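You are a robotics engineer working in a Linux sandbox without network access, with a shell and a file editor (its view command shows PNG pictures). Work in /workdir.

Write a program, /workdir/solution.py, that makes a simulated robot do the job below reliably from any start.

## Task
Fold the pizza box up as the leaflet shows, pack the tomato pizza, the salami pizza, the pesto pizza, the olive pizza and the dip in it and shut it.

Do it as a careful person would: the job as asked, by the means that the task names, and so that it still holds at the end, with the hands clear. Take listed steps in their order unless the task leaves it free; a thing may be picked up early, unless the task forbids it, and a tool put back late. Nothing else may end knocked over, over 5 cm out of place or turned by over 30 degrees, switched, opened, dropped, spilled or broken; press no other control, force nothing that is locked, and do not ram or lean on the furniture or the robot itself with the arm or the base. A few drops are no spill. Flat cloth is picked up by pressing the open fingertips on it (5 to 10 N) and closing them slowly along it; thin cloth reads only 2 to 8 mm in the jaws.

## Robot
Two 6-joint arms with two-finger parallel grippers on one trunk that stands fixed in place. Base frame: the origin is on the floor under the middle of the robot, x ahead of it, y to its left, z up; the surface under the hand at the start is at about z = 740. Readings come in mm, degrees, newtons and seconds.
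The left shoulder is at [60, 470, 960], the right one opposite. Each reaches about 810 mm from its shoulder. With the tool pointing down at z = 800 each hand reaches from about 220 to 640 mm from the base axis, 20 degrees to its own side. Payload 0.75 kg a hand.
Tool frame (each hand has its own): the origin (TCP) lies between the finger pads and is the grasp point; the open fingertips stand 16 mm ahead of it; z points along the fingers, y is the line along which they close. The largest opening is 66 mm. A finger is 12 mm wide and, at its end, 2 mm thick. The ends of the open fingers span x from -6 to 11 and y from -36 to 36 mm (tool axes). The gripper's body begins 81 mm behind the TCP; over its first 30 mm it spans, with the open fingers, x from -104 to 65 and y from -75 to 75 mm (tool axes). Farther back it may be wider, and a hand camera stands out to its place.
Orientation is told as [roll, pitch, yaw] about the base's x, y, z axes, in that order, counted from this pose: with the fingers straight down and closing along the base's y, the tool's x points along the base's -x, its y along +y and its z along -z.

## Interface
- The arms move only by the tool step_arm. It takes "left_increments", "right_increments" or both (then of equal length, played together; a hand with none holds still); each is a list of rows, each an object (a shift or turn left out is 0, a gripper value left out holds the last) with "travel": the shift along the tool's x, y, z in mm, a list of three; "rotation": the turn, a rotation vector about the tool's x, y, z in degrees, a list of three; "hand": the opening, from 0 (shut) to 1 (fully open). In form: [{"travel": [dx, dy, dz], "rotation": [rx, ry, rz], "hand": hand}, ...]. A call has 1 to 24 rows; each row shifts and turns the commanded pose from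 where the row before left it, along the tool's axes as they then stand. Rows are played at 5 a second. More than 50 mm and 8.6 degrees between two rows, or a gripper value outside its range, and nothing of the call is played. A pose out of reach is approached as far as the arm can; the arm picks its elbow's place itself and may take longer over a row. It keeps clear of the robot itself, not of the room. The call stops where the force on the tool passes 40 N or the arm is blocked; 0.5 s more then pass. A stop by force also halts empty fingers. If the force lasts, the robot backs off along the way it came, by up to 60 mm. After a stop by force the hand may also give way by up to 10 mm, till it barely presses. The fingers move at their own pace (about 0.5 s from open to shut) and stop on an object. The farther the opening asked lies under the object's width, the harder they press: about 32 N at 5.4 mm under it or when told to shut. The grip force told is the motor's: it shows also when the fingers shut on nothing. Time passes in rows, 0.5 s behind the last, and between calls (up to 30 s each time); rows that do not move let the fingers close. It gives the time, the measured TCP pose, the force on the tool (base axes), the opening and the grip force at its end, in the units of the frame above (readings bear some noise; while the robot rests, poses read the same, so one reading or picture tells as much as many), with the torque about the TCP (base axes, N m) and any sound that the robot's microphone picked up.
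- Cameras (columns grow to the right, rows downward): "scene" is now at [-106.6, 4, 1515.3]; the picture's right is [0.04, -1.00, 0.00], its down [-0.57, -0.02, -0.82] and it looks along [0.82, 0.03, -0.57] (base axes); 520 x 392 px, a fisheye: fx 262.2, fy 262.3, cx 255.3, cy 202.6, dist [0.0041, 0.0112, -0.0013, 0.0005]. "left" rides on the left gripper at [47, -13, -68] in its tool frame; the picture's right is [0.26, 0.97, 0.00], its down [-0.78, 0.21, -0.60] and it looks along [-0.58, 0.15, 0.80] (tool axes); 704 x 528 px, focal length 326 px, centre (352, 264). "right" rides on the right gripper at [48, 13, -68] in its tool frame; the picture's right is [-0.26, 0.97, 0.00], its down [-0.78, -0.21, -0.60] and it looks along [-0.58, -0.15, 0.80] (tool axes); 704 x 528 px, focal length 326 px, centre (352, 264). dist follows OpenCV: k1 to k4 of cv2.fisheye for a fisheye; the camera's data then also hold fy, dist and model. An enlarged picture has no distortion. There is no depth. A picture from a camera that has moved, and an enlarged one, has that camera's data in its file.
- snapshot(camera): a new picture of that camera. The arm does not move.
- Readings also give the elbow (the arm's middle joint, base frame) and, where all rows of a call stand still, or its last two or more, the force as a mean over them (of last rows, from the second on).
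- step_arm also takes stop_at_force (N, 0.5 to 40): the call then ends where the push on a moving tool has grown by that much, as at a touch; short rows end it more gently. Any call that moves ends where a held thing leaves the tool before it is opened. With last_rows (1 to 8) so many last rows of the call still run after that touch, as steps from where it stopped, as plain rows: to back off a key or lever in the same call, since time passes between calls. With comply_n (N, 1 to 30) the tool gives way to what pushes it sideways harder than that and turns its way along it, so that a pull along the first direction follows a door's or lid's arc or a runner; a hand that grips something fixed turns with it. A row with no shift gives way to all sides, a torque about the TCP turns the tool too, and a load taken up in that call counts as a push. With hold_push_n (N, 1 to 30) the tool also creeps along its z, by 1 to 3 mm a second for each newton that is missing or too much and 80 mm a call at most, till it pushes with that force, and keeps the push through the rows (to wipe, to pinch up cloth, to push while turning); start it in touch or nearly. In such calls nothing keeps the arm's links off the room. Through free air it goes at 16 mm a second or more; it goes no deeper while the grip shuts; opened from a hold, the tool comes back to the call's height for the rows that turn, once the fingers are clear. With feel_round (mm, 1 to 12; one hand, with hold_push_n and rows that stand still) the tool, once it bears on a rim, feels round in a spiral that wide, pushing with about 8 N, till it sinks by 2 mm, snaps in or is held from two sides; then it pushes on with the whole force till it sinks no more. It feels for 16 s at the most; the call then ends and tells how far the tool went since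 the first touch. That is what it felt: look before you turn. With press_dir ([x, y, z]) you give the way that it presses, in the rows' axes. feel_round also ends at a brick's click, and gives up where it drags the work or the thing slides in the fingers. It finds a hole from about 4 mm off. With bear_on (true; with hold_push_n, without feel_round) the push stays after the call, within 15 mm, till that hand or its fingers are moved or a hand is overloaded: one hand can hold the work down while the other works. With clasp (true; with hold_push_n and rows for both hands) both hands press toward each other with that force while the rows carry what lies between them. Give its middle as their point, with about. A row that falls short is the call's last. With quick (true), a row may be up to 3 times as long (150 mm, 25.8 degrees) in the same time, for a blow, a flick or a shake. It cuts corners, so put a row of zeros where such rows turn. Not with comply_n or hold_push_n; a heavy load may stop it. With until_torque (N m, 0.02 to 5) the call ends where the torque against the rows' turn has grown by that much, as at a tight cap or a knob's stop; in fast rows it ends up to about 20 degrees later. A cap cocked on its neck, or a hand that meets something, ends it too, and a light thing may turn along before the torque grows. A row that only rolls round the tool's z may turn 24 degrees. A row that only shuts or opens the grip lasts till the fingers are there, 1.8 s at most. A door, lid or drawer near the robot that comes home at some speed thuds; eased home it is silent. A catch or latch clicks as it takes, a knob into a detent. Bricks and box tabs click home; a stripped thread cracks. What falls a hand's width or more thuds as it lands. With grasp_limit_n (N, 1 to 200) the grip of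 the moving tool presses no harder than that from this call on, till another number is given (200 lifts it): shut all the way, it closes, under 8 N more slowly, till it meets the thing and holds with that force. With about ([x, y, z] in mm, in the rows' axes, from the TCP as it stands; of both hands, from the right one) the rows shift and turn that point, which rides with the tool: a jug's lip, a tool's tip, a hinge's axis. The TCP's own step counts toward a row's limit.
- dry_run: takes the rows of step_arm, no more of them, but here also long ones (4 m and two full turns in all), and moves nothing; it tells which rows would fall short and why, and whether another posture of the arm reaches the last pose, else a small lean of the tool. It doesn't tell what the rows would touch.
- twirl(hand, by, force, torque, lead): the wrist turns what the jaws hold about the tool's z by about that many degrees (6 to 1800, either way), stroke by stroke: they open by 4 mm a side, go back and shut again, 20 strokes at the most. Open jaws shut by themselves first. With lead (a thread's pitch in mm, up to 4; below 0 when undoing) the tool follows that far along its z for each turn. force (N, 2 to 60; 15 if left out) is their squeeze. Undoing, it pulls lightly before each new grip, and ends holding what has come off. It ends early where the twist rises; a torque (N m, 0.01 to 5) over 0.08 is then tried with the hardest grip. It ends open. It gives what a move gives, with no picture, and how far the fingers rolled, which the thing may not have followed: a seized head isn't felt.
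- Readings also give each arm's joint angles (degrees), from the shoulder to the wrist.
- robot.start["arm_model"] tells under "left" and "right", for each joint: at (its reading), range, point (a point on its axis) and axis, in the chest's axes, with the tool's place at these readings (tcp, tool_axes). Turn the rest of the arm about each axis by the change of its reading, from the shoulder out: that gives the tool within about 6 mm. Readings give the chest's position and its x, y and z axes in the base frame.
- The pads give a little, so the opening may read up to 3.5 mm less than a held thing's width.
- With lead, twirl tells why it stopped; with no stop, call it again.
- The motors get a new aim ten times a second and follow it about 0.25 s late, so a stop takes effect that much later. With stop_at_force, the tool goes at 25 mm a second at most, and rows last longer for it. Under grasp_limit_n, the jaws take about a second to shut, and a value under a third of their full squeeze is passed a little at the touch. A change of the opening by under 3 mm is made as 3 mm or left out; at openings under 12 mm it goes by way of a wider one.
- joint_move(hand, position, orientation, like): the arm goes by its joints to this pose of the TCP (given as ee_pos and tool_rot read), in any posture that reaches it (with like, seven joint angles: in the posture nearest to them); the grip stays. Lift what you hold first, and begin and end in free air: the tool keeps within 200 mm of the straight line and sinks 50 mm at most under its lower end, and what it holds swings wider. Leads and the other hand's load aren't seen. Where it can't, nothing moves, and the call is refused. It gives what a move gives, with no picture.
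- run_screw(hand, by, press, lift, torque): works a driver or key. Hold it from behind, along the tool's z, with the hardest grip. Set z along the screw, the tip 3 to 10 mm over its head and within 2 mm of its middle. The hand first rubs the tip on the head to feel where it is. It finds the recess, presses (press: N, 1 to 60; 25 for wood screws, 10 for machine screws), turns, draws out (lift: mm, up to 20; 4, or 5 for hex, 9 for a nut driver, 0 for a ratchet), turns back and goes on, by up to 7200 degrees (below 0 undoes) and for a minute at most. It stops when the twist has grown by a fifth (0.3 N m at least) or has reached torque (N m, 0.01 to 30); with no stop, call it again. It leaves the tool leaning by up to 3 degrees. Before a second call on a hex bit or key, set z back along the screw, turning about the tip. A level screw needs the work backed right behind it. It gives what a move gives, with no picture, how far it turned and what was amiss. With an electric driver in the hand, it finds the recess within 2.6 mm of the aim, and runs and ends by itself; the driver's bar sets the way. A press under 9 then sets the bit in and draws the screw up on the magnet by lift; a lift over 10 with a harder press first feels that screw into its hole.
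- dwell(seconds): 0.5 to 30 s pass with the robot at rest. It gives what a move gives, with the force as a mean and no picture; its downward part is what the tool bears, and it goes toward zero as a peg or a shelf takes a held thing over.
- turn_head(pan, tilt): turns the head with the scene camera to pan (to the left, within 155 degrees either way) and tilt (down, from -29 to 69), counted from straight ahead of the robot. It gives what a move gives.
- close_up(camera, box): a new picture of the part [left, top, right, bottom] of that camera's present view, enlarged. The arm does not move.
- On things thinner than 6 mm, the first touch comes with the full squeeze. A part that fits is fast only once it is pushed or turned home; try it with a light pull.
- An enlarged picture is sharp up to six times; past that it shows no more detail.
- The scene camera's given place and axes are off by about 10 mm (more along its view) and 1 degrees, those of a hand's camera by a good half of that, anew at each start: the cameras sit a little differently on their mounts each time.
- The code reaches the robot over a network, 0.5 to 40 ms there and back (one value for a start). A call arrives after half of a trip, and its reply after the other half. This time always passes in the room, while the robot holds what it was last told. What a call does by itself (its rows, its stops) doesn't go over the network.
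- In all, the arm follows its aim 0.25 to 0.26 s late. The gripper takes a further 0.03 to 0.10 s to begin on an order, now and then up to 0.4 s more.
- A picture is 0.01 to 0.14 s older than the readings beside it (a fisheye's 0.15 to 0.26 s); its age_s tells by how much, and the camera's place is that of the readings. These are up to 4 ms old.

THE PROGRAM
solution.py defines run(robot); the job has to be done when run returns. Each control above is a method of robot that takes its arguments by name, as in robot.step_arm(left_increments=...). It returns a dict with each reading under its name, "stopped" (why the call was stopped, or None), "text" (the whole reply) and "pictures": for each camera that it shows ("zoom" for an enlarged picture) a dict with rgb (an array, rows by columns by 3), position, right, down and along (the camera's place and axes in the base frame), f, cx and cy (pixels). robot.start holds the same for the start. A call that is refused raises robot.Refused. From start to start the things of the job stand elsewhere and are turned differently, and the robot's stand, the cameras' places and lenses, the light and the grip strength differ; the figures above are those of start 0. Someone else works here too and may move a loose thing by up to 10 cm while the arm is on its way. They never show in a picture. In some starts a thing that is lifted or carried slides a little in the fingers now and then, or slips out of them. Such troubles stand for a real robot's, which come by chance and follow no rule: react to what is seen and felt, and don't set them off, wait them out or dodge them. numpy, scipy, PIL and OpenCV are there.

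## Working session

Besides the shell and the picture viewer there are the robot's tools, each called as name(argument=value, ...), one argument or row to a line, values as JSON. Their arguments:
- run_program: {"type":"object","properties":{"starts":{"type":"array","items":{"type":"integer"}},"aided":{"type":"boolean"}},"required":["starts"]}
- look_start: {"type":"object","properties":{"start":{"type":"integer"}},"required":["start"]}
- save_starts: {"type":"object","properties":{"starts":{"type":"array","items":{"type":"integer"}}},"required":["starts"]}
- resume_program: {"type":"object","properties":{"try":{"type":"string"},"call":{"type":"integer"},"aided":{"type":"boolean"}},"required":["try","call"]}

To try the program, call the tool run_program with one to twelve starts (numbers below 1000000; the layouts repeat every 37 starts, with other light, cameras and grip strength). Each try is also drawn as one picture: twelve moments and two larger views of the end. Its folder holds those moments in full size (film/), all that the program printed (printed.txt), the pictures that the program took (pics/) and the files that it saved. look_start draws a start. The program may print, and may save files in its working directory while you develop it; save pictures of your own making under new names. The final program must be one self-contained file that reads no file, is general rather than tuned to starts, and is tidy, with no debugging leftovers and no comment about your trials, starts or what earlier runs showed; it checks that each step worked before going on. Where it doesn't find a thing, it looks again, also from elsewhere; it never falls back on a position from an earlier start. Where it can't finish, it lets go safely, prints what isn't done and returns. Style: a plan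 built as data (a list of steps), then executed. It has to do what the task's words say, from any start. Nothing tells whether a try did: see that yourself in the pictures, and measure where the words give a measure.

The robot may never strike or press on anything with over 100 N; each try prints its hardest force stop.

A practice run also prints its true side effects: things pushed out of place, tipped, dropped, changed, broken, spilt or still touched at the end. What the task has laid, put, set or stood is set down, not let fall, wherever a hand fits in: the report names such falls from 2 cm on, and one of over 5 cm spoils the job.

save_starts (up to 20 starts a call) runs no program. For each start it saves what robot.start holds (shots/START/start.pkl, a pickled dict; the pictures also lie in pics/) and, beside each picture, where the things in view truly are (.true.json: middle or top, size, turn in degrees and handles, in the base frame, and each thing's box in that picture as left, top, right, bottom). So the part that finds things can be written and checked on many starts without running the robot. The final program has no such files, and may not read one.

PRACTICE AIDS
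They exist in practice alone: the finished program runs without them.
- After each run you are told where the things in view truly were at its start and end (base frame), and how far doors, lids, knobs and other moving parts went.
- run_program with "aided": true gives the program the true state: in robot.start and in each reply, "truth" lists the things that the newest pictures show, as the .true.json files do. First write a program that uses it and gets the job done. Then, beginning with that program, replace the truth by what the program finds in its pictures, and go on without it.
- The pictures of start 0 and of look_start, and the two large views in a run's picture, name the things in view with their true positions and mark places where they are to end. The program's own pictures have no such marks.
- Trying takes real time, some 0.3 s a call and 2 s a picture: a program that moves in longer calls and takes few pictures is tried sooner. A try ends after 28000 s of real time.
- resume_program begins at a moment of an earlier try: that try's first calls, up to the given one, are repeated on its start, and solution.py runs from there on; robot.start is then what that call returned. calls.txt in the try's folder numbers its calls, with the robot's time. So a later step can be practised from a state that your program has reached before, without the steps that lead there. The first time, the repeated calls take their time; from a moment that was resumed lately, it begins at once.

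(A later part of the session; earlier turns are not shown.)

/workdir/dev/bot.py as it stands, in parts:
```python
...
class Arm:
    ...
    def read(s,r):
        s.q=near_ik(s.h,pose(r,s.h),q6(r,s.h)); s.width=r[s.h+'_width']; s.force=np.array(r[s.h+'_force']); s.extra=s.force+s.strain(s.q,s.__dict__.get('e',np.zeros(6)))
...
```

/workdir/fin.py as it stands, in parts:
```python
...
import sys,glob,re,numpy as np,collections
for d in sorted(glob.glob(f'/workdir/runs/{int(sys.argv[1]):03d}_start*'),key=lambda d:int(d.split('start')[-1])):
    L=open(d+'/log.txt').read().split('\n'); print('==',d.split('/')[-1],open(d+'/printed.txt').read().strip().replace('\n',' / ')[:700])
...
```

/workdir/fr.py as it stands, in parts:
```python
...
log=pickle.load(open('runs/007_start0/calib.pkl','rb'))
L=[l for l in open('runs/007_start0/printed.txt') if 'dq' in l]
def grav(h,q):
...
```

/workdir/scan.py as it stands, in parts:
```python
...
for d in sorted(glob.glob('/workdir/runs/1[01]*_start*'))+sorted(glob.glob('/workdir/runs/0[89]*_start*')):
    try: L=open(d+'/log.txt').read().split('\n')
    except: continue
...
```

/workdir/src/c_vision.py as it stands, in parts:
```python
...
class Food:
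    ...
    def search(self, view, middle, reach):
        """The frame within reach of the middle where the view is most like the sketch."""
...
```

run_program(
  starts=[86,38,81,111,112,113,114,115,116,117],
  aided=true,
)

```text
start 86: the program ran to its end; ended at 393 s after 227 calls; force stops 0; side effects: none; picture: runs/115_start86/film.png
truly, at the start (base frame, mm): pizza box middle [314.0, -49.0, 741.0], turned 16.0 degrees; tomato pizza middle [555.0, -229.0, 759.0], turned 88.0 degrees; pizza box inside top [314.0, -47.0, 743.0], turned 16.0 degrees; salami pizza middle [563.0, -131.0, 759.0], turned 83.0 degrees; pesto pizza middle [571.0, -33.0, 759.0], turned 87.0 degrees; olive pizza middle [579.0, 64.0, 759.0], turned 82.0 degrees; dip middle [586.0, 155.0, 763.0], turned 85.0 degrees; pizza box wall top middle [353.0, -188.0, 741.0], turned to -0.0 degrees (shut 90.0, open 0.0); pizza box front wall middle [345.0, -161.0, 741.0], turned to -0.0 degrees (shut 90.0, open 0.0); pizza box inner wall middle [361.0, -215.0, 741.0], turned to 0.0 degrees (shut 90.0, open 0.0); pizza box right front ear middle [453.0, -132.0, 741.0], turned to -0.0 degrees (shut 90.0, open 0.0); pizza box left front ear middle [238.0, -192.0, 741.0], turned to -0.0 degrees (shut 90.0, open 0.0); pizza box right lid wing middle [350.0, 202.0, 741.0], turned to 0.0 degrees (shut 90.0, open 0.0); pizza box lid middle [253.0, 171.0, 741.0], turned to 0.0 degrees (shut 90.0, open 0.0); pizza box right back ear middle [390.0, 93.0, 741.0], turned to 0.0 degrees (shut 90.0, open 0.0); pizza box back wall middle [283.0, 64.0, 741.0], turned to -0.0 degrees (shut 90.0, open 0.0)
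truly, at the end (base frame, mm): pizza box middle [314.0, -48.0, 741.0], turned 16.0 degrees; tomato pizza middle [282.0, -103.0, 752.0], turned 106.0 degrees; pizza box inside top [314.0, -47.0, 743.0], turned 16.0 degrees; salami pizza middle [368.0, -79.0, 752.0], turned 104.0 degrees; pesto pizza middle [259.0, -13.0, 752.0], turned 106.0 degrees; olive pizza middle [342.0, 18.0, 752.0], turned 109.0 degrees; dip middle [316.0, -42.0, 756.0], turned 12.0 degrees; battery barrel middle [298.0, -397.0, 783.0], turned -90.0 degrees; microphone handle middle [418.0, -407.0, 792.0], turned -90.0 degrees; pizza box inner wall middle [361.0, -215.0, 742.0], turned to -0.0 degrees (shut 90.0, open 0.0); pizza box wall top middle [353.0, -188.0, 742.0], turned to -0.0 degrees (shut 90.0, open 0.0); cell holder middle [298.0, -437.0, 753.0], turned -90.0 degrees; pizza box front wall middle [345.0, -161.0, 742.0], turned to 0.0 degrees (shut 90.0, open 0.0); pizza box left front ear middle [238.0, -192.0, 742.0], turned to -0.0 degrees (shut 90.0, open 0.0); pizza box right front ear middle [453.0, -132.0, 742.0], turned to -0.0 degrees (shut 90.0, open 0.0); six-sided ring middle [448.0, -492.0, 744.0], turned -90.0 degrees
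truly, parts that move: pizza box wall top turns from 90 (shut) to 0 (open) degrees: -0 at the start, -0 to -0 on the way, -0 at the end; pizza box front wall turns from 90 (shut) to 0 (open) degrees: -0 at the start, -0 to -0 on the way, 0 at the end; pizza box inner wall turns from 90 (shut) to 0 (open) degrees: 0 at the start, 0 to 0 on the way, -0 at the end; pizza box right front ear turns from 90 (shut) to 0 (open) degrees: -0 at the start, -0 to -0 on the way, -0 at the end; pizza box left front ear turns from 90 (shut) to 0 (open) degrees: -0 at the start, -0 to -0 on the way, -0 at the end; pizza box right lid wing turns from 90 (shut) to 0 (open) degrees: 0 at the start, 0 to 0 on the way, -0 at the end; pizza box lid turns from 90 (shut) to 0 (open) degrees: 0 at the start, 0 to 0 on the way, -0 at the end; pizza box right back ear turns from 90 (shut) to 0 (open) degrees: 0 at the start, 0 to 0 on the way, 0 at the end
MB 164 calls 227 first not done: None

start 38: the program ran to its end; ended at 428 s after 245 calls; force stops 0; side effects: none; picture: runs/115_start38/film.png
truly, at the start (base frame, mm): pizza box middle [339.0, -141.0, 741.0], turned 2.0 degrees; tomato pizza middle [591.0, 44.0, 759.0], turned -86.0 degrees; pizza box inside top [339.0, -139.0, 743.0], turned 2.0 degrees; salami pizza middle [594.0, -53.0, 759.0], turned -91.0 degrees; pesto pizza middle [596.0, -151.0, 759.0], turned -87.0 degrees; olive pizza middle [599.0, -249.0, 759.0], turned -92.0 degrees; dip middle [601.0, -340.0, 763.0], turned -89.0 degrees; pizza box lid middle [331.0, 87.0, 741.0], turned to 0.0 degrees (shut 90.0, open 0.0); pizza box right lid wing middle [433.0, 94.0, 741.0], turned to 0.0 degrees (shut 90.0, open 0.0); pizza box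 back wall middle [335.0, -24.0, 741.0], turned to -0.0 degrees (shut 90.0, open 0.0); pizza box left lid wing middle [230.0, 87.0, 741.0], turned to 0.0 degrees (shut 90.0, open 0.0); pizza box lid flap middle [328.0, 194.0, 741.0], turned to 0.0 degrees (shut 90.0, open 0.0); pizza box right back ear middle [446.0, -21.0, 741.0], turned to 0.0 degrees (shut 90.0, open 0.0); pizza box front wall middle [343.0, -258.0, 741.0], turned to -0.0 degrees (shut 90.0, open 0.0); pizza box wall top middle [344.0, -286.0, 741.0], turned to -0.0 degrees (shut 90.0, open 0.0); pizza box inner wall middle [345.0, -314.0, 741.0], turned to 0.0 degrees (shut 90.0, open 0.0)
truly, at the end (base frame, mm): pizza box middle [344.0, -50.0, 741.0], turned 3.0 degrees; tomato pizza middle [387.0, 9.0, 752.0], turned -85.0 degrees; pizza box inside top [344.0, -48.0, 743.0], turned 3.0 degrees; salami pizza middle [302.0, -99.0, 752.0], turned -85.0 degrees; pesto pizza middle [391.0, -93.0, 752.0], turned -87.0 degrees; olive pizza middle [296.0, -3.0, 752.0], turned -86.0 degrees; dip middle [345.0, -47.0, 756.0], turned 66.0 degrees; pizza box inner wall middle [354.0, -222.0, 742.0], turned to -0.0 degrees (shut 90.0, open 0.0); pizza box wall top middle [352.0, -195.0, 742.0], turned to 0.2 degrees (shut 90.0, open 0.0); pizza box front wall middle [351.0, -166.0, 742.0], turned to 0.0 degrees (shut 90.0, open 0.0); pizza box left front ear middle [239.0, -174.0, 742.0], turned to 0.1 degrees (shut 90.0, open 0.0); pizza box lid flap middle [323.0, 285.0, 742.0], turned to 0.1 degrees (shut 90.0, open 0.0); pizza box right front ear middle [462.0, -160.0, 742.0], turned to 0.1 degrees (shut 90.0, open 0.0); battery barrel middle [348.0, -547.0, 783.0], turned -90.0 degrees; pizza box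 lid middle [330.0, 178.0, 741.0], turned to -0.0 degrees (shut 90.0, open 0.0); microphone handle middle [468.0, -557.0, 792.0], turned -90.0 degrees
truly, parts that move: pizza box lid turns from 90 (shut) to 0 (open) degrees: 0 at the start, 0 to 0 on the way, -0 at the end; pizza box right lid wing turns from 90 (shut) to 0 (open) degrees: 0 at the start, 0 to 0.1 on the way, 0.1 at the end; pizza box back wall turns from 90 (shut) to 0 (open) degrees: -0 at the start, -0.1 to -0 on the way, 0 at the end; pizza box left lid wing turns from 90 (shut) to 0 (open) degrees: 0 at the start, 0 to 0.1 on the way, 0.1 at the end; pizza box lid flap turns from 90 (shut) to 0 (open) degrees: 0 at the start, 0 to 0.1 on the way, 0.1 at the end; pizza box right back ear turns from 90 (shut) to 0 (open) degrees: 0 at the start, 0 to 0 on the way, 0 at the end; pizza box front wall turns from 90 (shut) to 0 (open) degrees: -0 at the start, -0 to -0 on the way, 0 at the end; pizza box wall top turns from 90 (shut) to 0 (open) degrees: -0 at the start, -0 to 0.2 on the way, 0.2 at the end
MB 165 calls 245 first not done: None

start 81: the program ran to its end; ended at 373 s after 221 calls; force stops 0; side effects: none; picture: runs/115_start81/film.png
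truly, at the start (base frame, mm): pizza box middle [296.0, -101.0, 741.0], turned 14.0 degrees; tomato pizza middle [525.0, 266.0, 759.0], turned -84.0 degrees; pizza box inside top [296.0, -100.0, 743.0], turned 14.0 degrees; salami pizza middle [530.0, 168.0, 759.0], turned -89.0 degrees; pesto pizza middle [535.0, 70.0, 759.0], turned -85.0 degrees; olive pizza middle [540.0, -28.0, 759.0], turned -90.0 degrees; dip middle [544.0, -118.0, 763.0], turned -87.0 degrees; pizza box right lid wing middle [339.0, 148.0, 741.0], turned to 0.0 degrees (shut 90.0, open 0.0); pizza box lid middle [241.0, 120.0, 741.0], turned to 0.0 degrees (shut 90.0, open 0.0); pizza box right back ear middle [376.0, 38.0, 741.0], turned to 0.0 degrees (shut 90.0, open 0.0); pizza box lid flap middle [215.0, 224.0, 741.0], turned to 0.0 degrees (shut 90.0, open 0.0); serving board middle [542.0, 77.0, 745.0], turned -87.0 degrees; pizza box back wall middle [268.0, 12.0, 741.0], turned to -0.0 degrees (shut 90.0, open 0.0); pizza box left side middle [188.0, -129.0, 741.0], turned to 0.0 degrees (shut 90.0, open 0.0); pizza box front wall middle [325.0, -215.0, 741.0], turned to -0.0 degrees (shut 90.0, open 0.0); pizza box right side middle [405.0, -74.0, 741.0], turned to 0.0 degrees (shut 90.0, open 0.0)
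truly, at the end (base frame, mm): pizza box middle [331.0, -45.0, 741.0], turned 5.0 degrees; tomato pizza middle [371.0, 11.0, 752.0], turned -84.0 degrees; pizza box inside top [331.0, -44.0, 743.0], turned 5.0 degrees; salami pizza middle [285.0, 1.0, 752.0], turned -86.0 degrees; pesto pizza middle [379.0, -82.0, 752.0], turned -85.0 degrees; olive pizza middle [290.0, -94.0, 752.0], turned -85.0 degrees; dip middle [329.0, -41.0, 756.0], turned -22.0 degrees; battery barrel middle [298.0, -447.0, 783.0], turned -90.0 degrees; pizza box inner wall middle [347.0, -218.0, 742.0], turned to 0.1 degrees (shut 90.0, open 0.0); microphone handle middle [418.0, -457.0, 792.0], turned -90.0 degrees; pizza box wall top middle [344.0, -190.0, 742.0], turned to -0.1 degrees (shut 90.0, open 0.0); pizza box front wall middle [342.0, -162.0, 742.0], turned to 0.0 degrees (shut 90.0, open 0.0); cell holder middle [298.0, -487.0, 753.0], turned -90.0 degrees; pizza box left front ear middle [231.0, -172.0, 742.0], turned to 0.0 degrees (shut 90.0, open 0.0); pizza box lid flap middle [302.0, 289.0, 742.0], turned to 0.3 degrees (shut 90.0, open 0.0); pizza box right front ear middle [453.0, -153.0, 742.0], turned to 0.0 degrees (shut 90.0, open 0.0)
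truly, parts that move: pizza box right lid wing turns from 90 (shut) to 0 (open) degrees: 0 at the start, 0 to 0.1 on the way, 0.1 at the end; pizza box lid turns from 90 (shut) to 0 (open) degrees: 0 at the start, -0.1 to 0 on the way, -0.1 at the end; pizza box right back ear turns from 90 (shut) to 0 (open) degrees: 0 at the start, 0 to 0 on the way, 0 at the end; pizza box lid flap turns from 90 (shut) to 0 (open) degrees: 0 at the start, 0 to 0.3 on the way, 0.3 at the end; pizza box back wall turns from 90 (shut) to 0 (open) degrees: -0 at the start, -0 to -0 on the way, 0 at the end; pizza box left side turns from 90 (shut) to 0 (open) degrees: 0 at the start, 0 to 0 on the way, 0 at the end; pizza box front wall turns from 90 (shut) to 0 (open) degrees: -0 at the start, -0 to -0 on the way, 0 at the end; pizza box right side turns from 90 (shut) to 0 (open) degrees: 0 at the start, 0 to 0 on the way, 0 at the end
MB 169 calls 221 first not done: None

start 111: the program ran to its end; ended at 465 s after 265 calls; force stops 0; side effects: none; picture: runs/115_start111/film.png
truly, at the start (base frame, mm): pizza box middle [361.0, -110.0, 741.0], turned -4.0 degrees; tomato pizza middle [613.0, 162.0, 759.0], turned -91.0 degrees; pizza box inside top [361.0, -108.0, 743.0], turned -4.0 degrees; salami pizza middle [606.0, 64.0, 759.0], turned -96.0 degrees; pesto pizza middle [599.0, -34.0, 759.0], turned -92.0 degrees; olive pizza middle [592.0, -131.0, 759.0], turned -97.0 degrees; dip middle [586.0, -222.0, 763.0], turned -94.0 degrees; pizza box front wall middle [352.0, -226.0, 741.0], turned to -0.0 degrees (shut 90.0, open 0.0); pizza box wall top middle [350.0, -254.0, 741.0], turned to -0.0 degrees (shut 90.0, open 0.0); pizza box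 inner wall middle [348.0, -282.0, 741.0], turned to 0.0 degrees (shut 90.0, open 0.0); pizza box right front ear middle [463.0, -235.0, 741.0], turned to -0.0 degrees (shut 90.0, open 0.0); pizza box left front ear middle [241.0, -218.0, 741.0], turned to -0.0 degrees (shut 90.0, open 0.0); pizza box right side middle [472.0, -118.0, 741.0], turned to 0.0 degrees (shut 90.0, open 0.0); pizza box left side middle [250.0, -101.0, 741.0], turned to 0.0 degrees (shut 90.0, open 0.0); battery barrel middle [348.0, -447.0, 783.0], turned -90.0 degrees; pizza box left lid wing middle [277.0, 129.0, 741.0], turned to 0.0 degrees (shut 90.0, open 0.0)
truly, at the end (base frame, mm): pizza box middle [341.0, -43.0, 741.0], turned 3.0 degrees; tomato pizza middle [383.0, 11.0, 752.0], turned -86.0 degrees; pizza box inside top [341.0, -41.0, 743.0], turned 3.0 degrees; salami pizza middle [295.0, 7.0, 752.0], turned -87.0 degrees; pesto pizza middle [300.0, -89.0, 752.0], turned -86.0 degrees; olive pizza middle [389.0, -85.0, 752.0], turned -87.0 degrees; dip middle [339.0, -39.0, 756.0], turned 2.0 degrees; battery barrel middle [348.0, -447.0, 783.0], turned -90.0 degrees; pizza box inner wall middle [350.0, -216.0, 742.0], turned to 0.1 degrees (shut 90.0, open 0.0); pizza box wall top middle [349.0, -188.0, 742.0], turned to -0.1 degrees (shut 90.0, open 0.0); pizza box front wall middle [347.0, -159.0, 742.0], turned to 0.0 degrees (shut 90.0, open 0.0); microphone handle middle [468.0, -457.0, 792.0], turned -90.0 degrees; cell holder middle [348.0, -487.0, 753.0], turned -90.0 degrees; pizza box left front ear middle [236.0, -165.0, 742.0], turned to 0.0 degrees (shut 90.0, open 0.0); pizza box lid flap middle [325.0, 292.0, 742.0], turned to 0.0 degrees (shut 90.0, open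 0.0); pizza box right front ear middle [459.0, -154.0, 742.0], turned to 0.0 degrees (shut 90.0, open 0.0)
truly, parts that move: pizza box front wall turns from 90 (shut) to 0 (open) degrees: -0 at the start, -0 to -0 on the way, 0 at the end; pizza box wall top turns from 90 (shut) to 0 (open) degrees: -0 at the start, -0.1 to -0 on the way, -0.1 at the end; pizza box inner wall turns from 90 (shut) to 0 (open) degrees: 0 at the start, 0 to 0.1 on the way, 0.1 at the end; pizza box right front ear turns from 90 (shut) to 0 (open) degrees: -0 at the start, -0 to -0 on the way, 0 at the end; pizza box left front ear turns from 90 (shut) to 0 (open) degrees: -0 at the start, -0 to -0 on the way, 0 at the end; pizza box right side turns from 90 (shut) to 0 (open) degrees: 0 at the start, 0 to 0 on the way, 0 at the end; pizza box left side turns from 90 (shut) to 0 (open) degrees: 0 at the start, 0 to 0 on the way, 0 at the end; pizza box left lid wing turns from 90 (shut) to 0 (open) degrees: 0 at the start, 0 to 0.1 on the way, 0.1 at the end
MB 165 calls 265 first not done: None

start 112: the program ran to its end; ended at 425 s after 255 calls; force stops 0; side effects: none; picture: runs/115_start112/film.png
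truly, at the start (base frame, mm): pizza box middle [339.0, -141.0, 741.0], turned 2.0 degrees; tomato pizza middle [591.0, 45.0, 759.0], turned -85.0 degrees; pizza box inside top [339.0, -139.0, 743.0], turned 2.0 degrees; salami pizza middle [594.0, -53.0, 759.0], turned -90.0 degrees; pesto pizza middle [597.0, -151.0, 759.0], turned -86.0 degrees; olive pizza middle [599.0, -249.0, 759.0], turned -91.0 degrees; dip middle [601.0, -340.0, 763.0], turned -88.0 degrees; pizza box lid middle [331.0, 87.0, 741.0], turned to 0.0 degrees (shut 90.0, open 0.0); pizza box back wall middle [335.0, -24.0, 741.0], turned to -0.0 degrees (shut 90.0, open 0.0); pizza box right lid wing middle [433.0, 94.0, 741.0], turned to 0.0 degrees (shut 90.0, open 0.0); pizza box right back ear middle [446.0, -21.0, 741.0], turned to 0.0 degrees (shut 90.0, open 0.0); pizza box left lid wing middle [230.0, 87.0, 741.0], turned to 0.0 degrees (shut 90.0, open 0.0); pizza box left back ear middle [224.0, -29.0, 741.0], turned to 0.0 degrees (shut 90.0, open 0.0); pizza box lid flap middle [328.0, 194.0, 741.0], turned to 0.0 degrees (shut 90.0, open 0.0); pizza box inner wall middle [345.0, -314.0, 741.0], turned to 0.0 degrees (shut 90.0, open 0.0); pizza box wall top middle [344.0, -286.0, 741.0], turned to -0.0 degrees (shut 90.0, open 0.0)
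truly, at the end (base frame, mm): pizza box middle [346.0, -45.0, 741.0], turned 4.0 degrees; tomato pizza middle [387.0, 11.0, 752.0], turned -85.0 degrees; pizza box inside top [346.0, -44.0, 743.0], turned 4.0 degrees; salami pizza middle [307.0, -94.0, 752.0], turned -86.0 degrees; pesto pizza middle [394.0, -87.0, 752.0], turned -86.0 degrees; olive pizza middle [299.0, -1.0, 752.0], turned -85.0 degrees; dip middle [349.0, -43.0, 756.0], turned 66.0 degrees; pizza box inner wall middle [358.0, -218.0, 742.0], turned to -0.0 degrees (shut 90.0, open 0.0); pizza box wall top middle [356.0, -190.0, 742.0], turned to 0.2 degrees (shut 90.0, open 0.0); pizza box front wall middle [354.0, -162.0, 742.0], turned to 0.0 degrees (shut 90.0, open 0.0); pizza box left front ear middle [243.0, -171.0, 742.0], turned to 0.1 degrees (shut 90.0, open 0.0); pizza box lid flap middle [321.0, 289.0, 742.0], turned to 0.1 degrees (shut 90.0, open 0.0); pizza box right front ear middle [465.0, -155.0, 742.0], turned to 0.0 degrees (shut 90.0, open 0.0); battery barrel middle [348.0, -547.0, 783.0], turned -90.0 degrees; pizza box lid middle [329.0, 182.0, 741.0], turned to -0.0 degrees (shut 90.0, open 0.0); microphone handle middle [468.0, -557.0, 792.0], turned -90.0 degrees
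truly, parts that move: pizza box lid turns from 90 (shut) to 0 (open) degrees: 0 at the start, 0 to 0 on the way, -0 at the end; pizza box back wall turns from 90 (shut) to 0 (open) degrees: -0 at the start, -0 to -0 on the way, 0 at the end; pizza box right lid wing turns from 90 (shut) to 0 (open) degrees: 0 at the start, 0 to 0 on the way, 0 at the end; pizza box right back ear turns from 90 (shut) to 0 (open) degrees: 0 at the start, 0 to 0 on the way, 0 at the end; pizza box left lid wing turns from 90 (shut) to 0 (open) degrees: 0 at the start, 0 to 0.1 on the way, 0.1 at the end; pizza box left back ear turns from 90 (shut) to 0 (open) degrees: 0 at the start, 0 to 0 on the way, 0 at the end; pizza box lid flap turns from 90 (shut) to 0 (open) degrees: 0 at the start, 0 to 0.1 on the way, 0.1 at the end; pizza box inner wall turns from 90 (shut) to 0 (open) degrees: 0 at the start, 0 to 0 on the way, -0 at the end
MB 165 calls 255 first not done: None

start 113: the program ran to its end; ended at 363 s after 218 calls; force stops 0; side effects: none; picture: runs/115_start113/film.png
truly, at the start (base frame, mm): pizza box middle [271.0, 4.0, 741.0], turned 1.0 degrees; tomato pizza middle [528.0, 186.0, 759.0], turned -87.0 degrees; pizza box inside top [271.0, 5.0, 743.0], turned 1.0 degrees; salami pizza middle [528.0, 88.0, 759.0], turned -92.0 degrees; pesto pizza middle [527.0, -10.0, 759.0], turned -88.0 degrees; olive pizza middle [527.0, -108.0, 759.0], turned -93.0 degrees; dip middle [527.0, -199.0, 763.0], turned -90.0 degrees; pizza box right lid wing middle [368.0, 237.0, 741.0], turned to 0.0 degrees (shut 90.0, open 0.0); pizza box right back ear middle [380.0, 122.0, 741.0], turned to 0.0 degrees (shut 90.0, open 0.0); pizza box lid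 middle [266.0, 232.0, 741.0], turned to 0.0 degrees (shut 90.0, open 0.0); pizza box back wall middle [268.0, 120.0, 741.0], turned to -0.0 degrees (shut 90.0, open 0.0); pizza box front wall middle [273.0, -113.0, 741.0], turned to -0.0 degrees (shut 90.0, open 0.0); pizza box wall top middle [273.0, -141.0, 741.0], turned to -0.0 degrees (shut 90.0, open 0.0); pizza box inner wall middle [274.0, -169.0, 741.0], turned to 0.0 degrees (shut 90.0, open 0.0); pizza box lid flap middle [264.0, 339.0, 741.0], turned to 0.0 degrees (shut 90.0, open 0.0); pizza box right side middle [382.0, 6.0, 741.0], turned to 0.0 degrees (shut 90.0, open 0.0)
truly, at the end (base frame, mm): pizza box middle [331.0, -31.0, 741.0], turned 3.0 degrees; tomato pizza middle [373.0, 23.0, 752.0], turned -86.0 degrees; pizza box inside top [331.0, -29.0, 743.0], turned 3.0 degrees; salami pizza middle [286.0, 19.0, 752.0], turned -87.0 degrees; pesto pizza middle [290.0, -82.0, 752.0], turned -87.0 degrees; olive pizza middle [379.0, -72.0, 752.0], turned -86.0 degrees; dip middle [330.0, -29.0, 756.0], turned -55.0 degrees; battery barrel middle [298.0, -397.0, 783.0], turned -90.0 degrees; microphone handle middle [418.0, -407.0, 792.0], turned -90.0 degrees; pizza box inner wall middle [341.0, -204.0, 742.0], turned to 0.1 degrees (shut 90.0, open 0.0); cell holder middle [298.0, -437.0, 753.0], turned -90.0 degrees; pizza box wall top middle [340.0, -176.0, 742.0], turned to -0.1 degrees (shut 90.0, open 0.0); pizza box front wall middle [338.0, -148.0, 742.0], turned to 0.0 degrees (shut 90.0, open 0.0); pizza box left front ear middle [227.0, -155.0, 742.0], turned to 0.0 degrees (shut 90.0, open 0.0); pizza box lid flap middle [312.0, 304.0, 742.0], turned to 0.0 degrees (shut 90.0, open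 0.0); pizza box right front ear middle [450.0, -142.0, 742.0], turned to 0.0 degrees (shut 90.0, open 0.0)
truly, parts that move: pizza box right lid wing turns from 90 (shut) to 0 (open) degrees: 0 at the start, 0 to 0.1 on the way, 0.1 at the end; pizza box right back ear turns from 90 (shut) to 0 (open) degrees: 0 at the start, 0 to 0 on the way, 0 at the end; pizza box lid turns from 90 (shut) to 0 (open) degrees: 0 at the start, 0 to 0 on the way, -0 at the end; pizza box back wall turns from 90 (shut) to 0 (open) degrees: -0 at the start, -0 to -0 on the way, 0 at the end; pizza box front wall turns from 90 (shut) to 0 (open) degrees: -0 at the start, -0 to -0 on the way, 0 at the end; pizza box wall top turns from 90 (shut) to 0 (open) degrees: -0 at the start, -0.1 to -0 on the way, -0.1 at the end; pizza box inner wall turns from 90 (shut) to 0 (open) degrees: 0 at the start, 0 to 0.1 on the way, 0.1 at the end; pizza box lid flap turns from 90 (shut) to 0 (open) degrees: 0 at the start, 0 to 0 on the way, 0 at the end
MB 164 calls 218 first not done: None

start 114: the program ran to its end; ended at 377 s after 225 calls; force stops 0; side effects: none; picture: runs/115_start114/film.png
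truly, at the start (base frame, mm): pizza box middle [300.0, 58.0, 741.0], turned -5.0 degrees; tomato pizza middle [552.0, 160.0, 759.0], turned -92.0 degrees; pizza box inside top [300.0, 59.0, 743.0], turned -5.0 degrees; salami pizza middle [544.0, 63.0, 759.0], turned -97.0 degrees; pesto pizza middle [535.0, -35.0, 759.0], turned -93.0 degrees; olive pizza middle [527.0, -132.0, 759.0], turned -98.0 degrees; dip middle [519.0, -223.0, 763.0], turned -95.0 degrees; pizza box back wall middle [310.0, 174.0, 741.0], turned to -0.0 degrees (shut 90.0, open 0.0); pizza box right back ear middle [421.0, 164.0, 741.0], turned to 0.0 degrees (shut 90.0, open 0.0); pizza box right side middle [411.0, 49.0, 741.0], turned to 0.0 degrees (shut 90.0, open 0.0); pizza box lid middle [319.0, 285.0, 741.0], turned to 0.0 degrees (shut 90.0, open 0.0); pizza box inner wall middle [286.0, -115.0, 741.0], turned to 0.0 degrees (shut 90.0, open 0.0); pizza box right lid wing middle [420.0, 280.0, 741.0], turned to 0.0 degrees (shut 90.0, open 0.0); pizza box wall top middle [288.0, -87.0, 741.0], turned to -0.0 degrees (shut 90.0, open 0.0); pizza box front wall middle [291.0, -59.0, 741.0], turned to -0.0 degrees (shut 90.0, open 0.0); pizza box right front ear middle [402.0, -68.0, 741.0], turned to -0.0 degrees (shut 90.0, open 0.0)
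truly, at the end (base frame, mm): pizza box middle [336.0, -25.0, 741.0], turned 2.0 degrees; tomato pizza middle [377.0, 27.0, 752.0], turned -87.0 degrees; pizza box inside top [336.0, -23.0, 743.0], turned 2.0 degrees; salami pizza middle [290.0, 26.0, 752.0], turned -89.0 degrees; pesto pizza middle [293.0, -71.0, 752.0], turned -87.0 degrees; olive pizza middle [380.0, -67.0, 752.0], turned -88.0 degrees; dip middle [333.0, -24.0, 756.0], turned -27.0 degrees; battery barrel middle [298.0, -397.0, 783.0], turned -90.0 degrees; microphone handle middle [418.0, -407.0, 792.0], turned -90.0 degrees; cell holder middle [298.0, -437.0, 753.0], turned -90.0 degrees; pizza box inner wall middle [342.0, -197.0, 742.0], turned to 0.0 degrees (shut 90.0, open 0.0); pizza box wall top middle [341.0, -170.0, 742.0], turned to -0.0 degrees (shut 90.0, open 0.0); pizza box front wall middle [340.0, -141.0, 742.0], turned to 0.0 degrees (shut 90.0, open 0.0); pizza box left front ear middle [229.0, -146.0, 742.0], turned to 0.0 degrees (shut 90.0, open 0.0); pizza box lid flap middle [323.0, 310.0, 742.0], turned to 0.0 degrees (shut 90.0, open 0.0); pizza box right front ear middle [452.0, -138.0, 742.0], turned to 0.0 degrees (shut 90.0, open 0.0)
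truly, parts that move: pizza box back wall turns from 90 (shut) to 0 (open) degrees: -0 at the start, -0 to -0 on the way, 0 at the end; pizza box right back ear turns from 90 (shut) to 0 (open) degrees: 0 at the start, 0 to 0 on the way, 0 at the end; pizza box right side turns from 90 (shut) to 0 (open) degrees: 0 at the start, 0 to 0 on the way, 0 at the end; pizza box lid turns from 90 (shut) to 0 (open) degrees: 0 at the start, 0 to 0 on the way, -0 at the end; pizza box inner wall turns from 90 (shut) to 0 (open) degrees: 0 at the start, 0 to 0 on the way, 0 at the end; pizza box right lid wing turns from 90 (shut) to 0 (open) degrees: 0 at the start, 0 to 0.1 on the way, 0.1 at the end; pizza box wall top turns from 90 (shut) to 0 (open) degrees: -0 at the start, -0 to -0 on the way, -0 at the end; pizza box front wall turns from 90 (shut) to 0 (open) degrees: -0 at the start, -0 to -0 on the way, 0 at the end
MB 164 calls 225 first not done: None

start 115: the program ran to its end; ended at 364 s after 216 calls; force stops 0; side effects: none; picture: runs/115_start115/film.png
truly, at the start (base frame, mm): pizza box middle [317.0, -108.0, 741.0], turned 17.0 degrees; tomato pizza middle [533.0, 209.0, 759.0], turned -88.0 degrees; pizza box inside top [316.0, -107.0, 743.0], turned 17.0 degrees; salami pizza middle [531.0, 111.0, 759.0], turned -93.0 degrees; pesto pizza middle [528.0, 13.0, 759.0], turned -89.0 degrees; olive pizza middle [526.0, -85.0, 759.0], turned -94.0 degrees; dip middle [524.0, -176.0, 763.0], turned -91.0 degrees; pizza box right lid wing middle [347.0, 143.0, 741.0], turned to 0.0 degrees (shut 90.0, open 0.0); pizza box right front ear middle [457.0, -189.0, 741.0], turned to -0.0 degrees (shut 90.0, open 0.0); pizza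 box inner wall middle [367.0, -274.0, 741.0], turned to 0.0 degrees (shut 90.0, open 0.0); pizza box wall top middle [359.0, -247.0, 741.0], turned to -0.0 degrees (shut 90.0, open 0.0); pizza box right back ear middle [390.0, 35.0, 741.0], turned to 0.0 degrees (shut 90.0, open 0.0); pizza box front wall middle [350.0, -220.0, 741.0], turned to -0.0 degrees (shut 90.0, open 0.0); pizza box lid middle [251.0, 110.0, 741.0], turned to 0.0 degrees (shut 90.0, open 0.0); pizza box lid flap middle [220.0, 212.0, 741.0], turned to 0.0 degrees (shut 90.0, open 0.0); pizza box back wall middle [283.0, 3.0, 741.0], turned to -0.0 degrees (shut 90.0, open 0.0)
truly, at the end (base frame, mm): pizza box middle [335.0, -44.0, 741.0], turned 6.0 degrees; tomato pizza middle [374.0, 12.0, 752.0], turned -84.0 degrees; pizza box inside top [335.0, -42.0, 743.0], turned 6.0 degrees; salami pizza middle [287.0, 4.0, 752.0], turned -85.0 degrees; pesto pizza middle [381.0, -84.0, 752.0], turned -84.0 degrees; olive pizza middle [294.0, -92.0, 752.0], turned -84.0 degrees; dip middle [334.0, -40.0, 756.0], turned -55.0 degrees; pizza box inner wall middle [352.0, -216.0, 742.0], turned to 0.1 degrees (shut 90.0, open 0.0); pizza box wall top middle [349.0, -189.0, 742.0], turned to -0.1 degrees (shut 90.0, open 0.0); battery barrel middle [298.0, -497.0, 783.0], turned -90.0 degrees; pizza box front wall middle [346.0, -160.0, 742.0], turned to 0.0 degrees (shut 90.0, open 0.0); pizza box left front ear middle [236.0, -172.0, 742.0], turned to 0.0 degrees (shut 90.0, open 0.0); microphone handle middle [418.0, -507.0, 792.0], turned -90.0 degrees; pizza box lid flap middle [302.0, 289.0, 742.0], turned to 0.0 degrees (shut 90.0, open 0.0); pizza box right front ear middle [457.0, -150.0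, 742.0], turned to 0.0 degrees (shut 90.0, open 0.0); cell holder middle [298.0, -537.0, 753.0], turned -90.0 degrees
truly, parts that move: pizza box right lid wing turns from 90 (shut) to 0 (open) degrees: 0 at the start, 0 to 0.1 on the way, 0.1 at the end; pizza box right front ear turns from 90 (shut) to 0 (open) degrees: -0 at the start, -0 to -0 on the way, 0 at the end; pizza box inner wall turns from 90 (shut) to 0 (open) degrees: 0 at the start, 0 to 0.1 on the way, 0.1 at the end; pizza box wall top turns from 90 (shut) to 0 (open) degrees: -0 at the start, -0.1 to -0 on the way, -0.1 at the end; pizza box right back ear turns from 90 (shut) to 0 (open) degrees: 0 at the start, 0 to 0 on the way, 0 at the end; pizza box front wall turns from 90 (shut) to 0 (open) degrees: -0 at the start, -0 to -0 on the way, 0 at the end; pizza box lid turns from 90 (shut) to 0 (open) degrees: 0 at the start, 0 to 0 on the way, -0 at the end; pizza box lid flap turns from 90 (shut) to 0 (open) degrees: 0 at the start, 0 to 0 on the way, 0 at the end
MB 162 calls 216 first not done: None

start 116: the program ran to its end; ended at 362 s after 213 calls; force stops 0; side effects: none; picture: runs/115_start116/film.png
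truly, at the start (base frame, mm): pizza box middle [291.0, -103.0, 741.0], turned -3.0 degrees; tomato pizza middle [563.0, 164.0, 759.0], turned -88.0 degrees; pizza box inside top [291.0, -102.0, 743.0], turned -3.0 degrees; salami pizza middle [560.0, 66.0, 759.0], turned -93.0 degrees; pesto pizza middle [558.0, -32.0, 759.0], turned -89.0 degrees; olive pizza middle [556.0, -130.0, 759.0], turned -94.0 degrees; dip middle [553.0, -221.0, 763.0], turned -91.0 degrees; pizza box right front ear middle [396.0, -227.0, 741.0], turned to -0.0 degrees (shut 90.0, open 0.0); pizza box front wall middle [284.0, -220.0, 741.0], turned to -0.0 degrees (shut 90.0, open 0.0); pizza box wall top middle [283.0, -248.0, 741.0], turned to -0.0 degrees (shut 90.0, open 0.0); pizza box right side middle [403.0, -110.0, 741.0], turned to 0.0 degrees (shut 90.0, open 0.0); pizza box lid middle [304.0, 124.0, 741.0], turned to 0.0 degrees (shut 90.0, open 0.0); pizza box inner wall middle [281.0, -276.0, 741.0], turned to 0.0 degrees (shut 90.0, open 0.0); pizza box right lid wing middle [405.0, 122.0, 741.0], turned to 0.0 degrees (shut 90.0, open 0.0); pizza box back wall middle [298.0, 13.0, 741.0], turned to -0.0 degrees (shut 90.0, open 0.0); pizza box right back ear middle [409.0, 6.0, 741.0], turned to 0.0 degrees (shut 90.0, open 0.0)
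truly, at the end (base frame, mm): pizza box middle [336.0, -42.0, 741.0], turned 3.0 degrees; tomato pizza middle [376.0, 12.0, 752.0], turned -87.0 degrees; pizza box inside top [336.0, -41.0, 743.0], turned 3.0 degrees; salami pizza middle [287.0, 7.0, 752.0], turned -87.0 degrees; pesto pizza middle [294.0, -90.0, 752.0], turned -87.0 degrees; olive pizza middle [383.0, -84.0, 752.0], turned -87.0 degrees; dip middle [334.0, -39.0, 756.0], turned 1.0 degrees; pizza box inner wall middle [346.0, -215.0, 742.0], turned to 0.1 degrees (shut 90.0, open 0.0); pizza box wall top middle [344.0, -187.0, 742.0], turned to -0.1 degrees (shut 90.0, open 0.0); battery barrel middle [298.0, -497.0, 783.0], turned -90.0 degrees; pizza box front wall middle [343.0, -159.0, 742.0], turned to 0.0 degrees (shut 90.0, open 0.0); microphone handle middle [418.0, -507.0, 792.0], turned -90.0 degrees; pizza box left front ear middle [232.0, -166.0, 742.0], turned to 0.0 degrees (shut 90.0, open 0.0); pizza box lid flap middle [317.0, 292.0, 742.0], turned to 0.0 degrees (shut 90.0, open 0.0); pizza box right front ear middle [454.0, -153.0, 742.0], turned to 0.0 degrees (shut 90.0, open 0.0); cell holder middle [298.0, -537.0, 753.0], turned -90.0 degrees
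truly, parts that move: pizza box right front ear turns from 90 (shut) to 0 (open) degrees: -0 at the start, -0 to -0 on the way, 0 at the end; pizza box front wall turns from 90 (shut) to 0 (open) degrees: -0 at the start, -0 to -0 on the way, 0 at the end; pizza box wall top turns from 90 (shut) to 0 (open) degrees: -0 at the start, -0.1 to -0 on the way, -0.1 at the end; pizza box right side turns from 90 (shut) to 0 (open) degrees: 0 at the start, 0 to 0 on the way, 0 at the end; pizza box lid turns from 90 (shut) to 0 (open) degrees: 0 at the start, 0 to 0 on the way, -0 at the end; pizza box inner wall turns from 90 (shut) to 0 (open) degrees: 0 at the start, 0 to 0.1 on the way, 0.1 at the end; pizza box right lid wing turns from 90 (shut) to 0 (open) degrees: 0 at the start, 0 to 0 on the way, 0 at the end; pizza box back wall turns from 90 (shut) to 0 (open) degrees: -0 at the start, -0 to -0 on the way, 0 at the end
MB 165 calls 213 first not done: None

start 117: the program ran to its end; ended at 326 s after 194 calls; force stops 0; side effects: none; picture: runs/115_start117/film.png
truly, at the start (base frame, mm): pizza box middle [316.0, -44.0, 741.0], turned 19.0 degrees; tomato pizza middle [568.0, 228.0, 759.0], turned -92.0 degrees; pizza box inside top [315.0, -42.0, 743.0], turned 19.0 degrees; salami pizza middle [560.0, 130.0, 759.0], turned -97.0 degrees; pesto pizza middle [551.0, 33.0, 759.0], turned -93.0 degrees; olive pizza middle [542.0, -65.0, 759.0], turned -98.0 degrees; dip middle [534.0, -156.0, 763.0], turned -95.0 degrees; pizza box right back ear middle [382.0, 103.0, 741.0], turned to 0.0 degrees (shut 90.0, open 0.0); pizza box right lid wing middle [335.0, 208.0, 741.0], turned to 0.0 degrees (shut 90.0, open 0.0); pizza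 box back wall middle [277.0, 66.0, 741.0], turned to -0.0 degrees (shut 90.0, open 0.0); pizza box lid middle [240.0, 172.0, 741.0], turned to 0.0 degrees (shut 90.0, open 0.0); pizza box right side middle [421.0, -7.0, 741.0], turned to 0.0 degrees (shut 90.0, open 0.0); pizza box lid flap middle [204.0, 272.0, 741.0], turned to 0.0 degrees (shut 90.0, open 0.0); pizza box left side middle [210.0, -81.0, 741.0], turned to 0.0 degrees (shut 90.0, open 0.0); pizza box left front ear middle [250.0, -192.0, 741.0], turned to -0.0 degrees (shut 90.0, open 0.0); pizza box front wall middle [355.0, -154.0, 741.0], turned to -0.0 degrees (shut 90.0, open 0.0)
truly, at the end (base frame, mm): pizza box middle [316.0, -44.0, 741.0], turned 19.0 degrees; tomato pizza middle [258.0, -10.0, 752.0], turned -71.0 degrees; pizza box inside top [315.0, -42.0, 743.0], turned 19.0 degrees; salami pizza middle [288.0, -100.0, 752.0], turned -71.0 degrees; pesto pizza middle [339.0, 21.0, 752.0], turned -70.0 degrees; olive pizza middle [372.0, -72.0, 752.0], turned -70.0 degrees; dip middle [313.0, -41.0, 756.0], turned -44.0 degrees; battery barrel middle [298.0, -447.0, 783.0], turned -90.0 degrees; microphone handle middle [418.0, -457.0, 792.0], turned -90.0 degrees; pizza box inner wall middle [373.0, -207.0, 742.0], turned to 0.0 degrees (shut 90.0, open 0.0); pizza box wall top middle [364.0, -181.0, 742.0], turned to 0.0 degrees (shut 90.0, open 0.0); pizza box left front ear middle [250.0, -192.0, 742.0], turned to 0.1 degrees (shut 90.0, open 0.0); pizza box front wall middle [355.0, -154.0, 742.0], turned to 0.0 degrees (shut 90.0, open 0.0); slim battery middle [298.0, -499.0, 769.0], turned -180.0 degrees; cell holder middle [298.0, -487.0, 753.0], turned -90.0 degrees; slim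 battery middle [298.0, -539.0, 769.0], turned -180.0 degrees
truly, parts that move: pizza box right back ear turns from 90 (shut) to 0 (open) degrees: 0 at the start, 0 to 0 on the way, 0 at the end; pizza box right lid wing turns from 90 (shut) to 0 (open) degrees: 0 at the start, 0 to 0 on the way, 0 at the end; pizza box back wall turns from 90 (shut) to 0 (open) degrees: -0 at the start, -0 to -0 on the way, 0 at the end; pizza box lid turns from 90 (shut) to 0 (open) degrees: 0 at the start, 0 to 0 on the way, -0 at the end; pizza box right side turns from 90 (shut) to 0 (open) degrees: 0 at the start, 0 to 0 on the way, 0 at the end; pizza box lid flap turns from 90 (shut) to 0 (open) degrees: 0 at the start, 0 to 0 on the way, 0 at the end; pizza box left side turns from 90 (shut) to 0 (open) degrees: 0 at the start, 0 to 0 on the way, 0 at the end; pizza box left front ear turns from 90 (shut) to 0 (open) degrees: -0 at the start, -0 to 0.1 on the way, 0.1 at the end
MB 164 calls 194 first not done: None
```

```bash
cd /workdir; grep -h HELD runs/115_*/log.txt | awk '{print $6,$7,$8}' | sort | uniq -c | sort -k3 | awk '$3!~/dz-?0\./' ; cat > pk.py <<'EOF'
#!/usr/bin/env python3
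"""pk.py RUN : one line per carry: error after the grip, true heights along the way"""
import sys,glob,re
for d in sorted(glob.glob(f'/workdir/runs/{int(sys.argv[1]):03d}_start*'),key=lambda d:int(d.split('start')[-1])):
    L=open(d+'/log.txt').read(); print('==',d.split('/')[-1],open(d+'/printed.txt').read().strip().replace('\n',' / ')[:300])
    for part in L.split('==== ATTEMPT pack the ')[1:]:
        k=part[:3]; out=[]; e=''
        for l in part.split('\n')[1:]:
            if '====' in l: break
            w=l.split()
            if len(w)<2: continue
            if w[1] in('pack','take'): e=re.search(r'(\w):e\[(.*?)\].*w([\d.]+) g([\d.]+)',l).groups()
            m=re.search(' '+k+r'(-?\d+),(-?\d+),(-?\d+),(-?\d+),(-?\d+)',l)
            if m and w[1] in('carry','travel','let_go','settle'): out.append(f'{w[1][0]}{m.group(3)}/{m.group(5)}')
            if w[1]=='HELD': out.append(' '.join(w[4:]))
        if e: print('  ',k,e[0],'ez',e[1].split()[-1],'w',e[2],'g',e[3],*out)
EOF
python3 pk.py 115 | cut -c1-150
```

```text
      1 dx-0.0 dz-1.1 
      1 dx-0.2 dz1.3 
      1 dx-0.5 dz1.4 
      1 dx0.4 dz1.6 
      1 dx0.9 dz4.0 
      1 dx0.5 dz6.6 
      1 dx-1.1 dz8.1 
== 115_start38 MB 165 calls 245 first not done: None
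   tom l ez 3.8 w 42.5 g 5.2 c800/3 t833/32 lean39 dx0.1 dz0.5 c774/32 c760/13 l752/0
   sal r ez 5.3 w 40.3 g 2.0 s759/0 l759/0
   sal r ez -0.4 w 40.7 g 1.5 c810/0 t839/17 lean22 dx-0.0 dz-1.1 c778/17 s777/17 s777/17 c762/16 l752/0
   pes r ez 0.1 w 44.8 g 2.4 c808/0 t836/17 lean22 dx-0.0 dz0.1 c772/17 s772/17 s772/17 s772/17 c759/11 l752/0
   oli r ez -5.1 w 42.5 g 4.2 c813/0 t834/10 lean15 dx0.3 dz0.2 c777/10 s777/10 c760/10 l752/0
   dip r ez -4.9 w 42.5 g 4.0 c816/0 t826/21 t834/0 lean15 dx0.1 dz0.1 c775/1 s774/0 s776/0 c760/0 l756/0
== 115_start81 MB 169 calls 221 first not done: None
   tom l ez -2. w 41.3 g 11.3 c811/0 t830/12 lean15 dx0.9 dz4.0 c775/12 s774/12 s775/12 s775/12 c760/12 l752/0
   sal l ez 0.6 w 42.6 g 5.2 c808/0 t833/12 lean15 dx0.0 dz-0.1 c777/12 s776/12 c759/12 l752/0 l752/0
   pes l ez 3.5 w 45.4 g 2.8 c804/1 t827/10 lean15 dx-0.0 dz0.2 c767/10 s768/10 s769/10 c755/9 l752/0
   oli r ez 0.1 w 45.0 g 3.5 c810/0 t835/22 lean28 dx0.0 dz0.0 unseen c773/22 s772/22 s772/22 s772/22 c758/10 l752/0
   dip r ez -2.4 w 44.6 g 2.4 c816/0 t825/27 t835/2 lean15 dx0.0 dz0.5 c774/2 s773/2 s773/2 s774/2 c760/2 l756/0
== 115_start86 MB 164 calls 227 first not done: None
   tom r ez 0.9 w 44.5 g 3.5 c807/0 t832/12 lean15 dx-0.1 dz0.3 c772/13 s772/12 s772/12 c758/11 l752/0
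   sal r ez -3.1 w 45.6 g 3.3 c813/0 t837/12 lean15 dx-0.3 dz0.5 c778/12 c761/12 l752/0
   pes r ez -1.2 w 43.5 g 3.8 c814/0 t835/20 lean39 dx0.1 dz0.3 c773/20 s772/20 s772/20 s773/19 c758/11 l752/0 l752/0
   oli l ez 3.3 w 43.9 g 4.9 l759/0 l759/0
   oli l ez 0.5 w 45.6 g 2.7 c809/0 t837/16 lean22 dx-0.3 dz-0.0 c776/17 c762/16 l752/0
   dip l ez -4.5 w 42.8 g 5.5 c816/0 t826/28 t836/0 lean15 dx-0.3 dz0.7 c776/0 s775/0 s776/0 c761/0 l756/0
== 115_start111 MB 165 calls 265 first not done: None
   tom l ez -0.4 w 43.6 g 4.9 c809/0 t835/9 lean15 dx-0.1 dz0.3 c775/9 c758/9 l752/0
   sal l ez 1.9 w 43.9 g 8.2 l759/0
   sal l ez 2.7 w 43.8 g 3.6 c808/0 t830/23 lean28 dx0.0 dz0.1 c776/22 s773/22 s772/22 s773/22 c758/11 l752/0
   pes r ez -0.4 w 45.3 g 3.1 l759/0
   pes r ez 1.2 w 41.5 g 6.1 c806/1 t827/22 lean28 dx0.2 dz0.3 c769/22 s768/22 s767/22 c757/10 l752/0 l752/0
   oli r ez -0.2 w 42.9 g 5.0 c808/0 t833/12 lean15 dx0.0 dz0.0 unseen c773/12 s772/12 c758/11 l752/0
   dip r ez -3.1 w 43.4 g 4.4 c815/0 t826/26 t835/0 lean15 dx-0.2 dz0.2 c777/0 s775/0 s775/0 c760/1 l756/0
== 115_start112 MB 165 calls 255 first not done: None
   tom l ez 1.5 w 44.7 g 3.5 c804/0 t832/31 lean39 dx0.0 dz0.1 c775/31 c760/13 l752/0
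   sal r ez 6.6 w 44.6 g 3.7 s759/0 l759/0
   sal r ez 1. w 43.2 g 5.4 c811/0 t834/17 lean22 dx-0.0 dz0.0 c773/17 c759/11 l752/0 l752/0
   pes r ez 1.4 w 45.8 g 2.0 c806/0 t830/17 lean22 dx-0.0 dz0.3 c770/17 s771/17 c755/8 l752/0
   oli r ez 1.2 w 45.8 g 2.5 c808/0 t830/10 lean15 dx0.3 dz0.2 c772/10 s773/10 s773/10 c756/9 l752/0
   dip r ez 0.2 w 44.7 g 2.6 c811/0 t823/21 t829/0 lean15 dx0.2 dz-0.5 c771/0 s770/0 s771/0 c756/0
== 115_start113 MB 164 calls 218 first not done: None
   tom l ez 1. w 46.0 g 3.0 c807/1 t833/12 lean15 dx-0.0 dz0.1 c774/12 c758/11 l752/0
   sal l ez 1.5 w 44.1 g 4.1 c806/0 t834/12 lean15 dx-0.1 dz0.1 c773/12 s773/12 s774/12 c759/12 l752/0 l752/0
   pes r ez 8.1 w 46.0 g 2.6 c806/0 t823/26 lean28 dx0.4 dz1.6 c764/19 s763/18 s765/17 c753/2 l752/0 l752/0
   oli r ez 1.1 w 46.0 g 2.7 c808/0 t828/12 lean15 dx-0.4 dz0.4 c770/12 s770/12 s770/12 c755/8 l752/0
   dip r ez -1.3 w 44.3 g 5.0 c816/1 t831/0 lean15 dx-0.1 dz0.6 c774/0 c757/0 l756/0
== 115_start114 MB 164 calls 225 first not done: None
   tom l ez -0.6 w 44.0 g 4.4 c809/0 t833/12 lean15 dx-0.1 dz0.3 c775/12 s774/12 c759/12 l752/0
   sal l ez -0.1 w 44.8 g 3.4 c808/0 t835/17 lean22 dx-0.0 dz0.1 c775/17 s775/18 s775/18 c762/16 l752/0
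   pes r ez 1.3 w 45.6 g 3.2 c804/0 t829/17 lean22 dx-0.1 dz0.5 c770/17 s770/17 s771/17 c755/7 l752/0 l752/0
   oli r ez 0.9 w 42.7 g 5.5 c805/0 t830/12 lean15 dx0.0 dz0.0 unseen c769/12 s768/12 s769/12 s769/12 c757/10 l752/0 l752/0
   dip r ez -1.4 w 44.8 g 2.3 c812/0 t824/29 t830/0 lean15 dx0.0 dz0.0 c772/0 s771/0 s772/0 s772/0 c757/0 l756/0
== 115_start115 MB 162 calls 216 first not done: None
   tom l ez -2.1 w 42.8 g 9.7 c811/0 t835/12 lean15 dx-0.5 dz1.4 c776/12 s775/12 s777/12 c761/12 l752/0
   sal l ez -1.2 w 43.1 g 4.3 c811/0 t829/13 lean15 dx0.5 dz6.6 c779/13 s774/13 s774/13 c760/13 l752/0
   pes l ez -1.4 w 42.6 g 5.1 c810/0 t833/12 lean28 dx-0.0 dz0.8 c770/12 s771/12 s772/11 s773/12 c759/12 l752/0 l752/0
   oli r ez 1.3 w 45.0 g 2.8 c808/0 t831/12 lean15 dx0.0 dz0.0 unseen c770/12 c755/9 l752/0
   dip r ez -1.6 w 44.2 g 5.9 c815/0 t833/0 lean15 dx-0.2 dz0.7 c775/0 s774/0 c759/0 l756/0
== 115_start116 MB 165 calls 213 first not done: None
   tom l ez -0.7 w 42.4 g 1.7 c810/0 t833/12 lean15 dx0.1 dz-0.4 c773/12 s773/12 s774/12 c758/11 l752/0
   sal l ez -2.6 w 46.4 g 3.7 c812/0 t837/19 lean22 dx-0.0 dz0.0 c781/19 s777/19 c757/10 l752/0
   pes r ez 2.3 w 45.0 g 2.5 c805/0 t832/24 lean28 dx-0.0 dz0.4 c772/24 c755/9 l752/0 l752/0
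   oli r ez 3. w 45.0 g 2.5 c805/0 t832/12 lean15 dx-0.2 dz1.3 c770/12 s771/12 s771/12 c756/9 l752/0
   dip r ez -2.3 w 44.5 g 5.2 c813/0 t824/27 t831/1 lean15 dx-0.0 dz0.1 c773/0 c757/0 l756/0
== 115_start117 MB 164 calls 194 first not done: None
   tom l ez -1.7 w 42.8 g 3.7 c810/0 t837/12 lean15 dx-0.0 dz-0.0 c777/12 c762/12 l752/0
   sal l ez -2. w 46.0 g 2.1 c809/0 t832/10 lean15 dx-1.1 dz8.1 c780/10 c765/10 l752/0
   pes l ez -2.8 w 45.0 g 3.2 c813/0 t834/28 lean34 dx1.1 dz0.4 c775/28 s775/28 s775/28 c760/13 l752/0 l752/0
   oli r ez 5.5 w 42.5 g 4.4 c805/0 t829/12 lean15 dx0.0 dz0.0 unseen c767/12 s768/12 s769/12 c754/7 l752/0
   dip r ez 1.1 w 44.5 g 3.6 c812/0 t831/0 lean15 dx-0.1 dz0.8 c771/0 s772/0 s771/0 s771/0 c756/0
```

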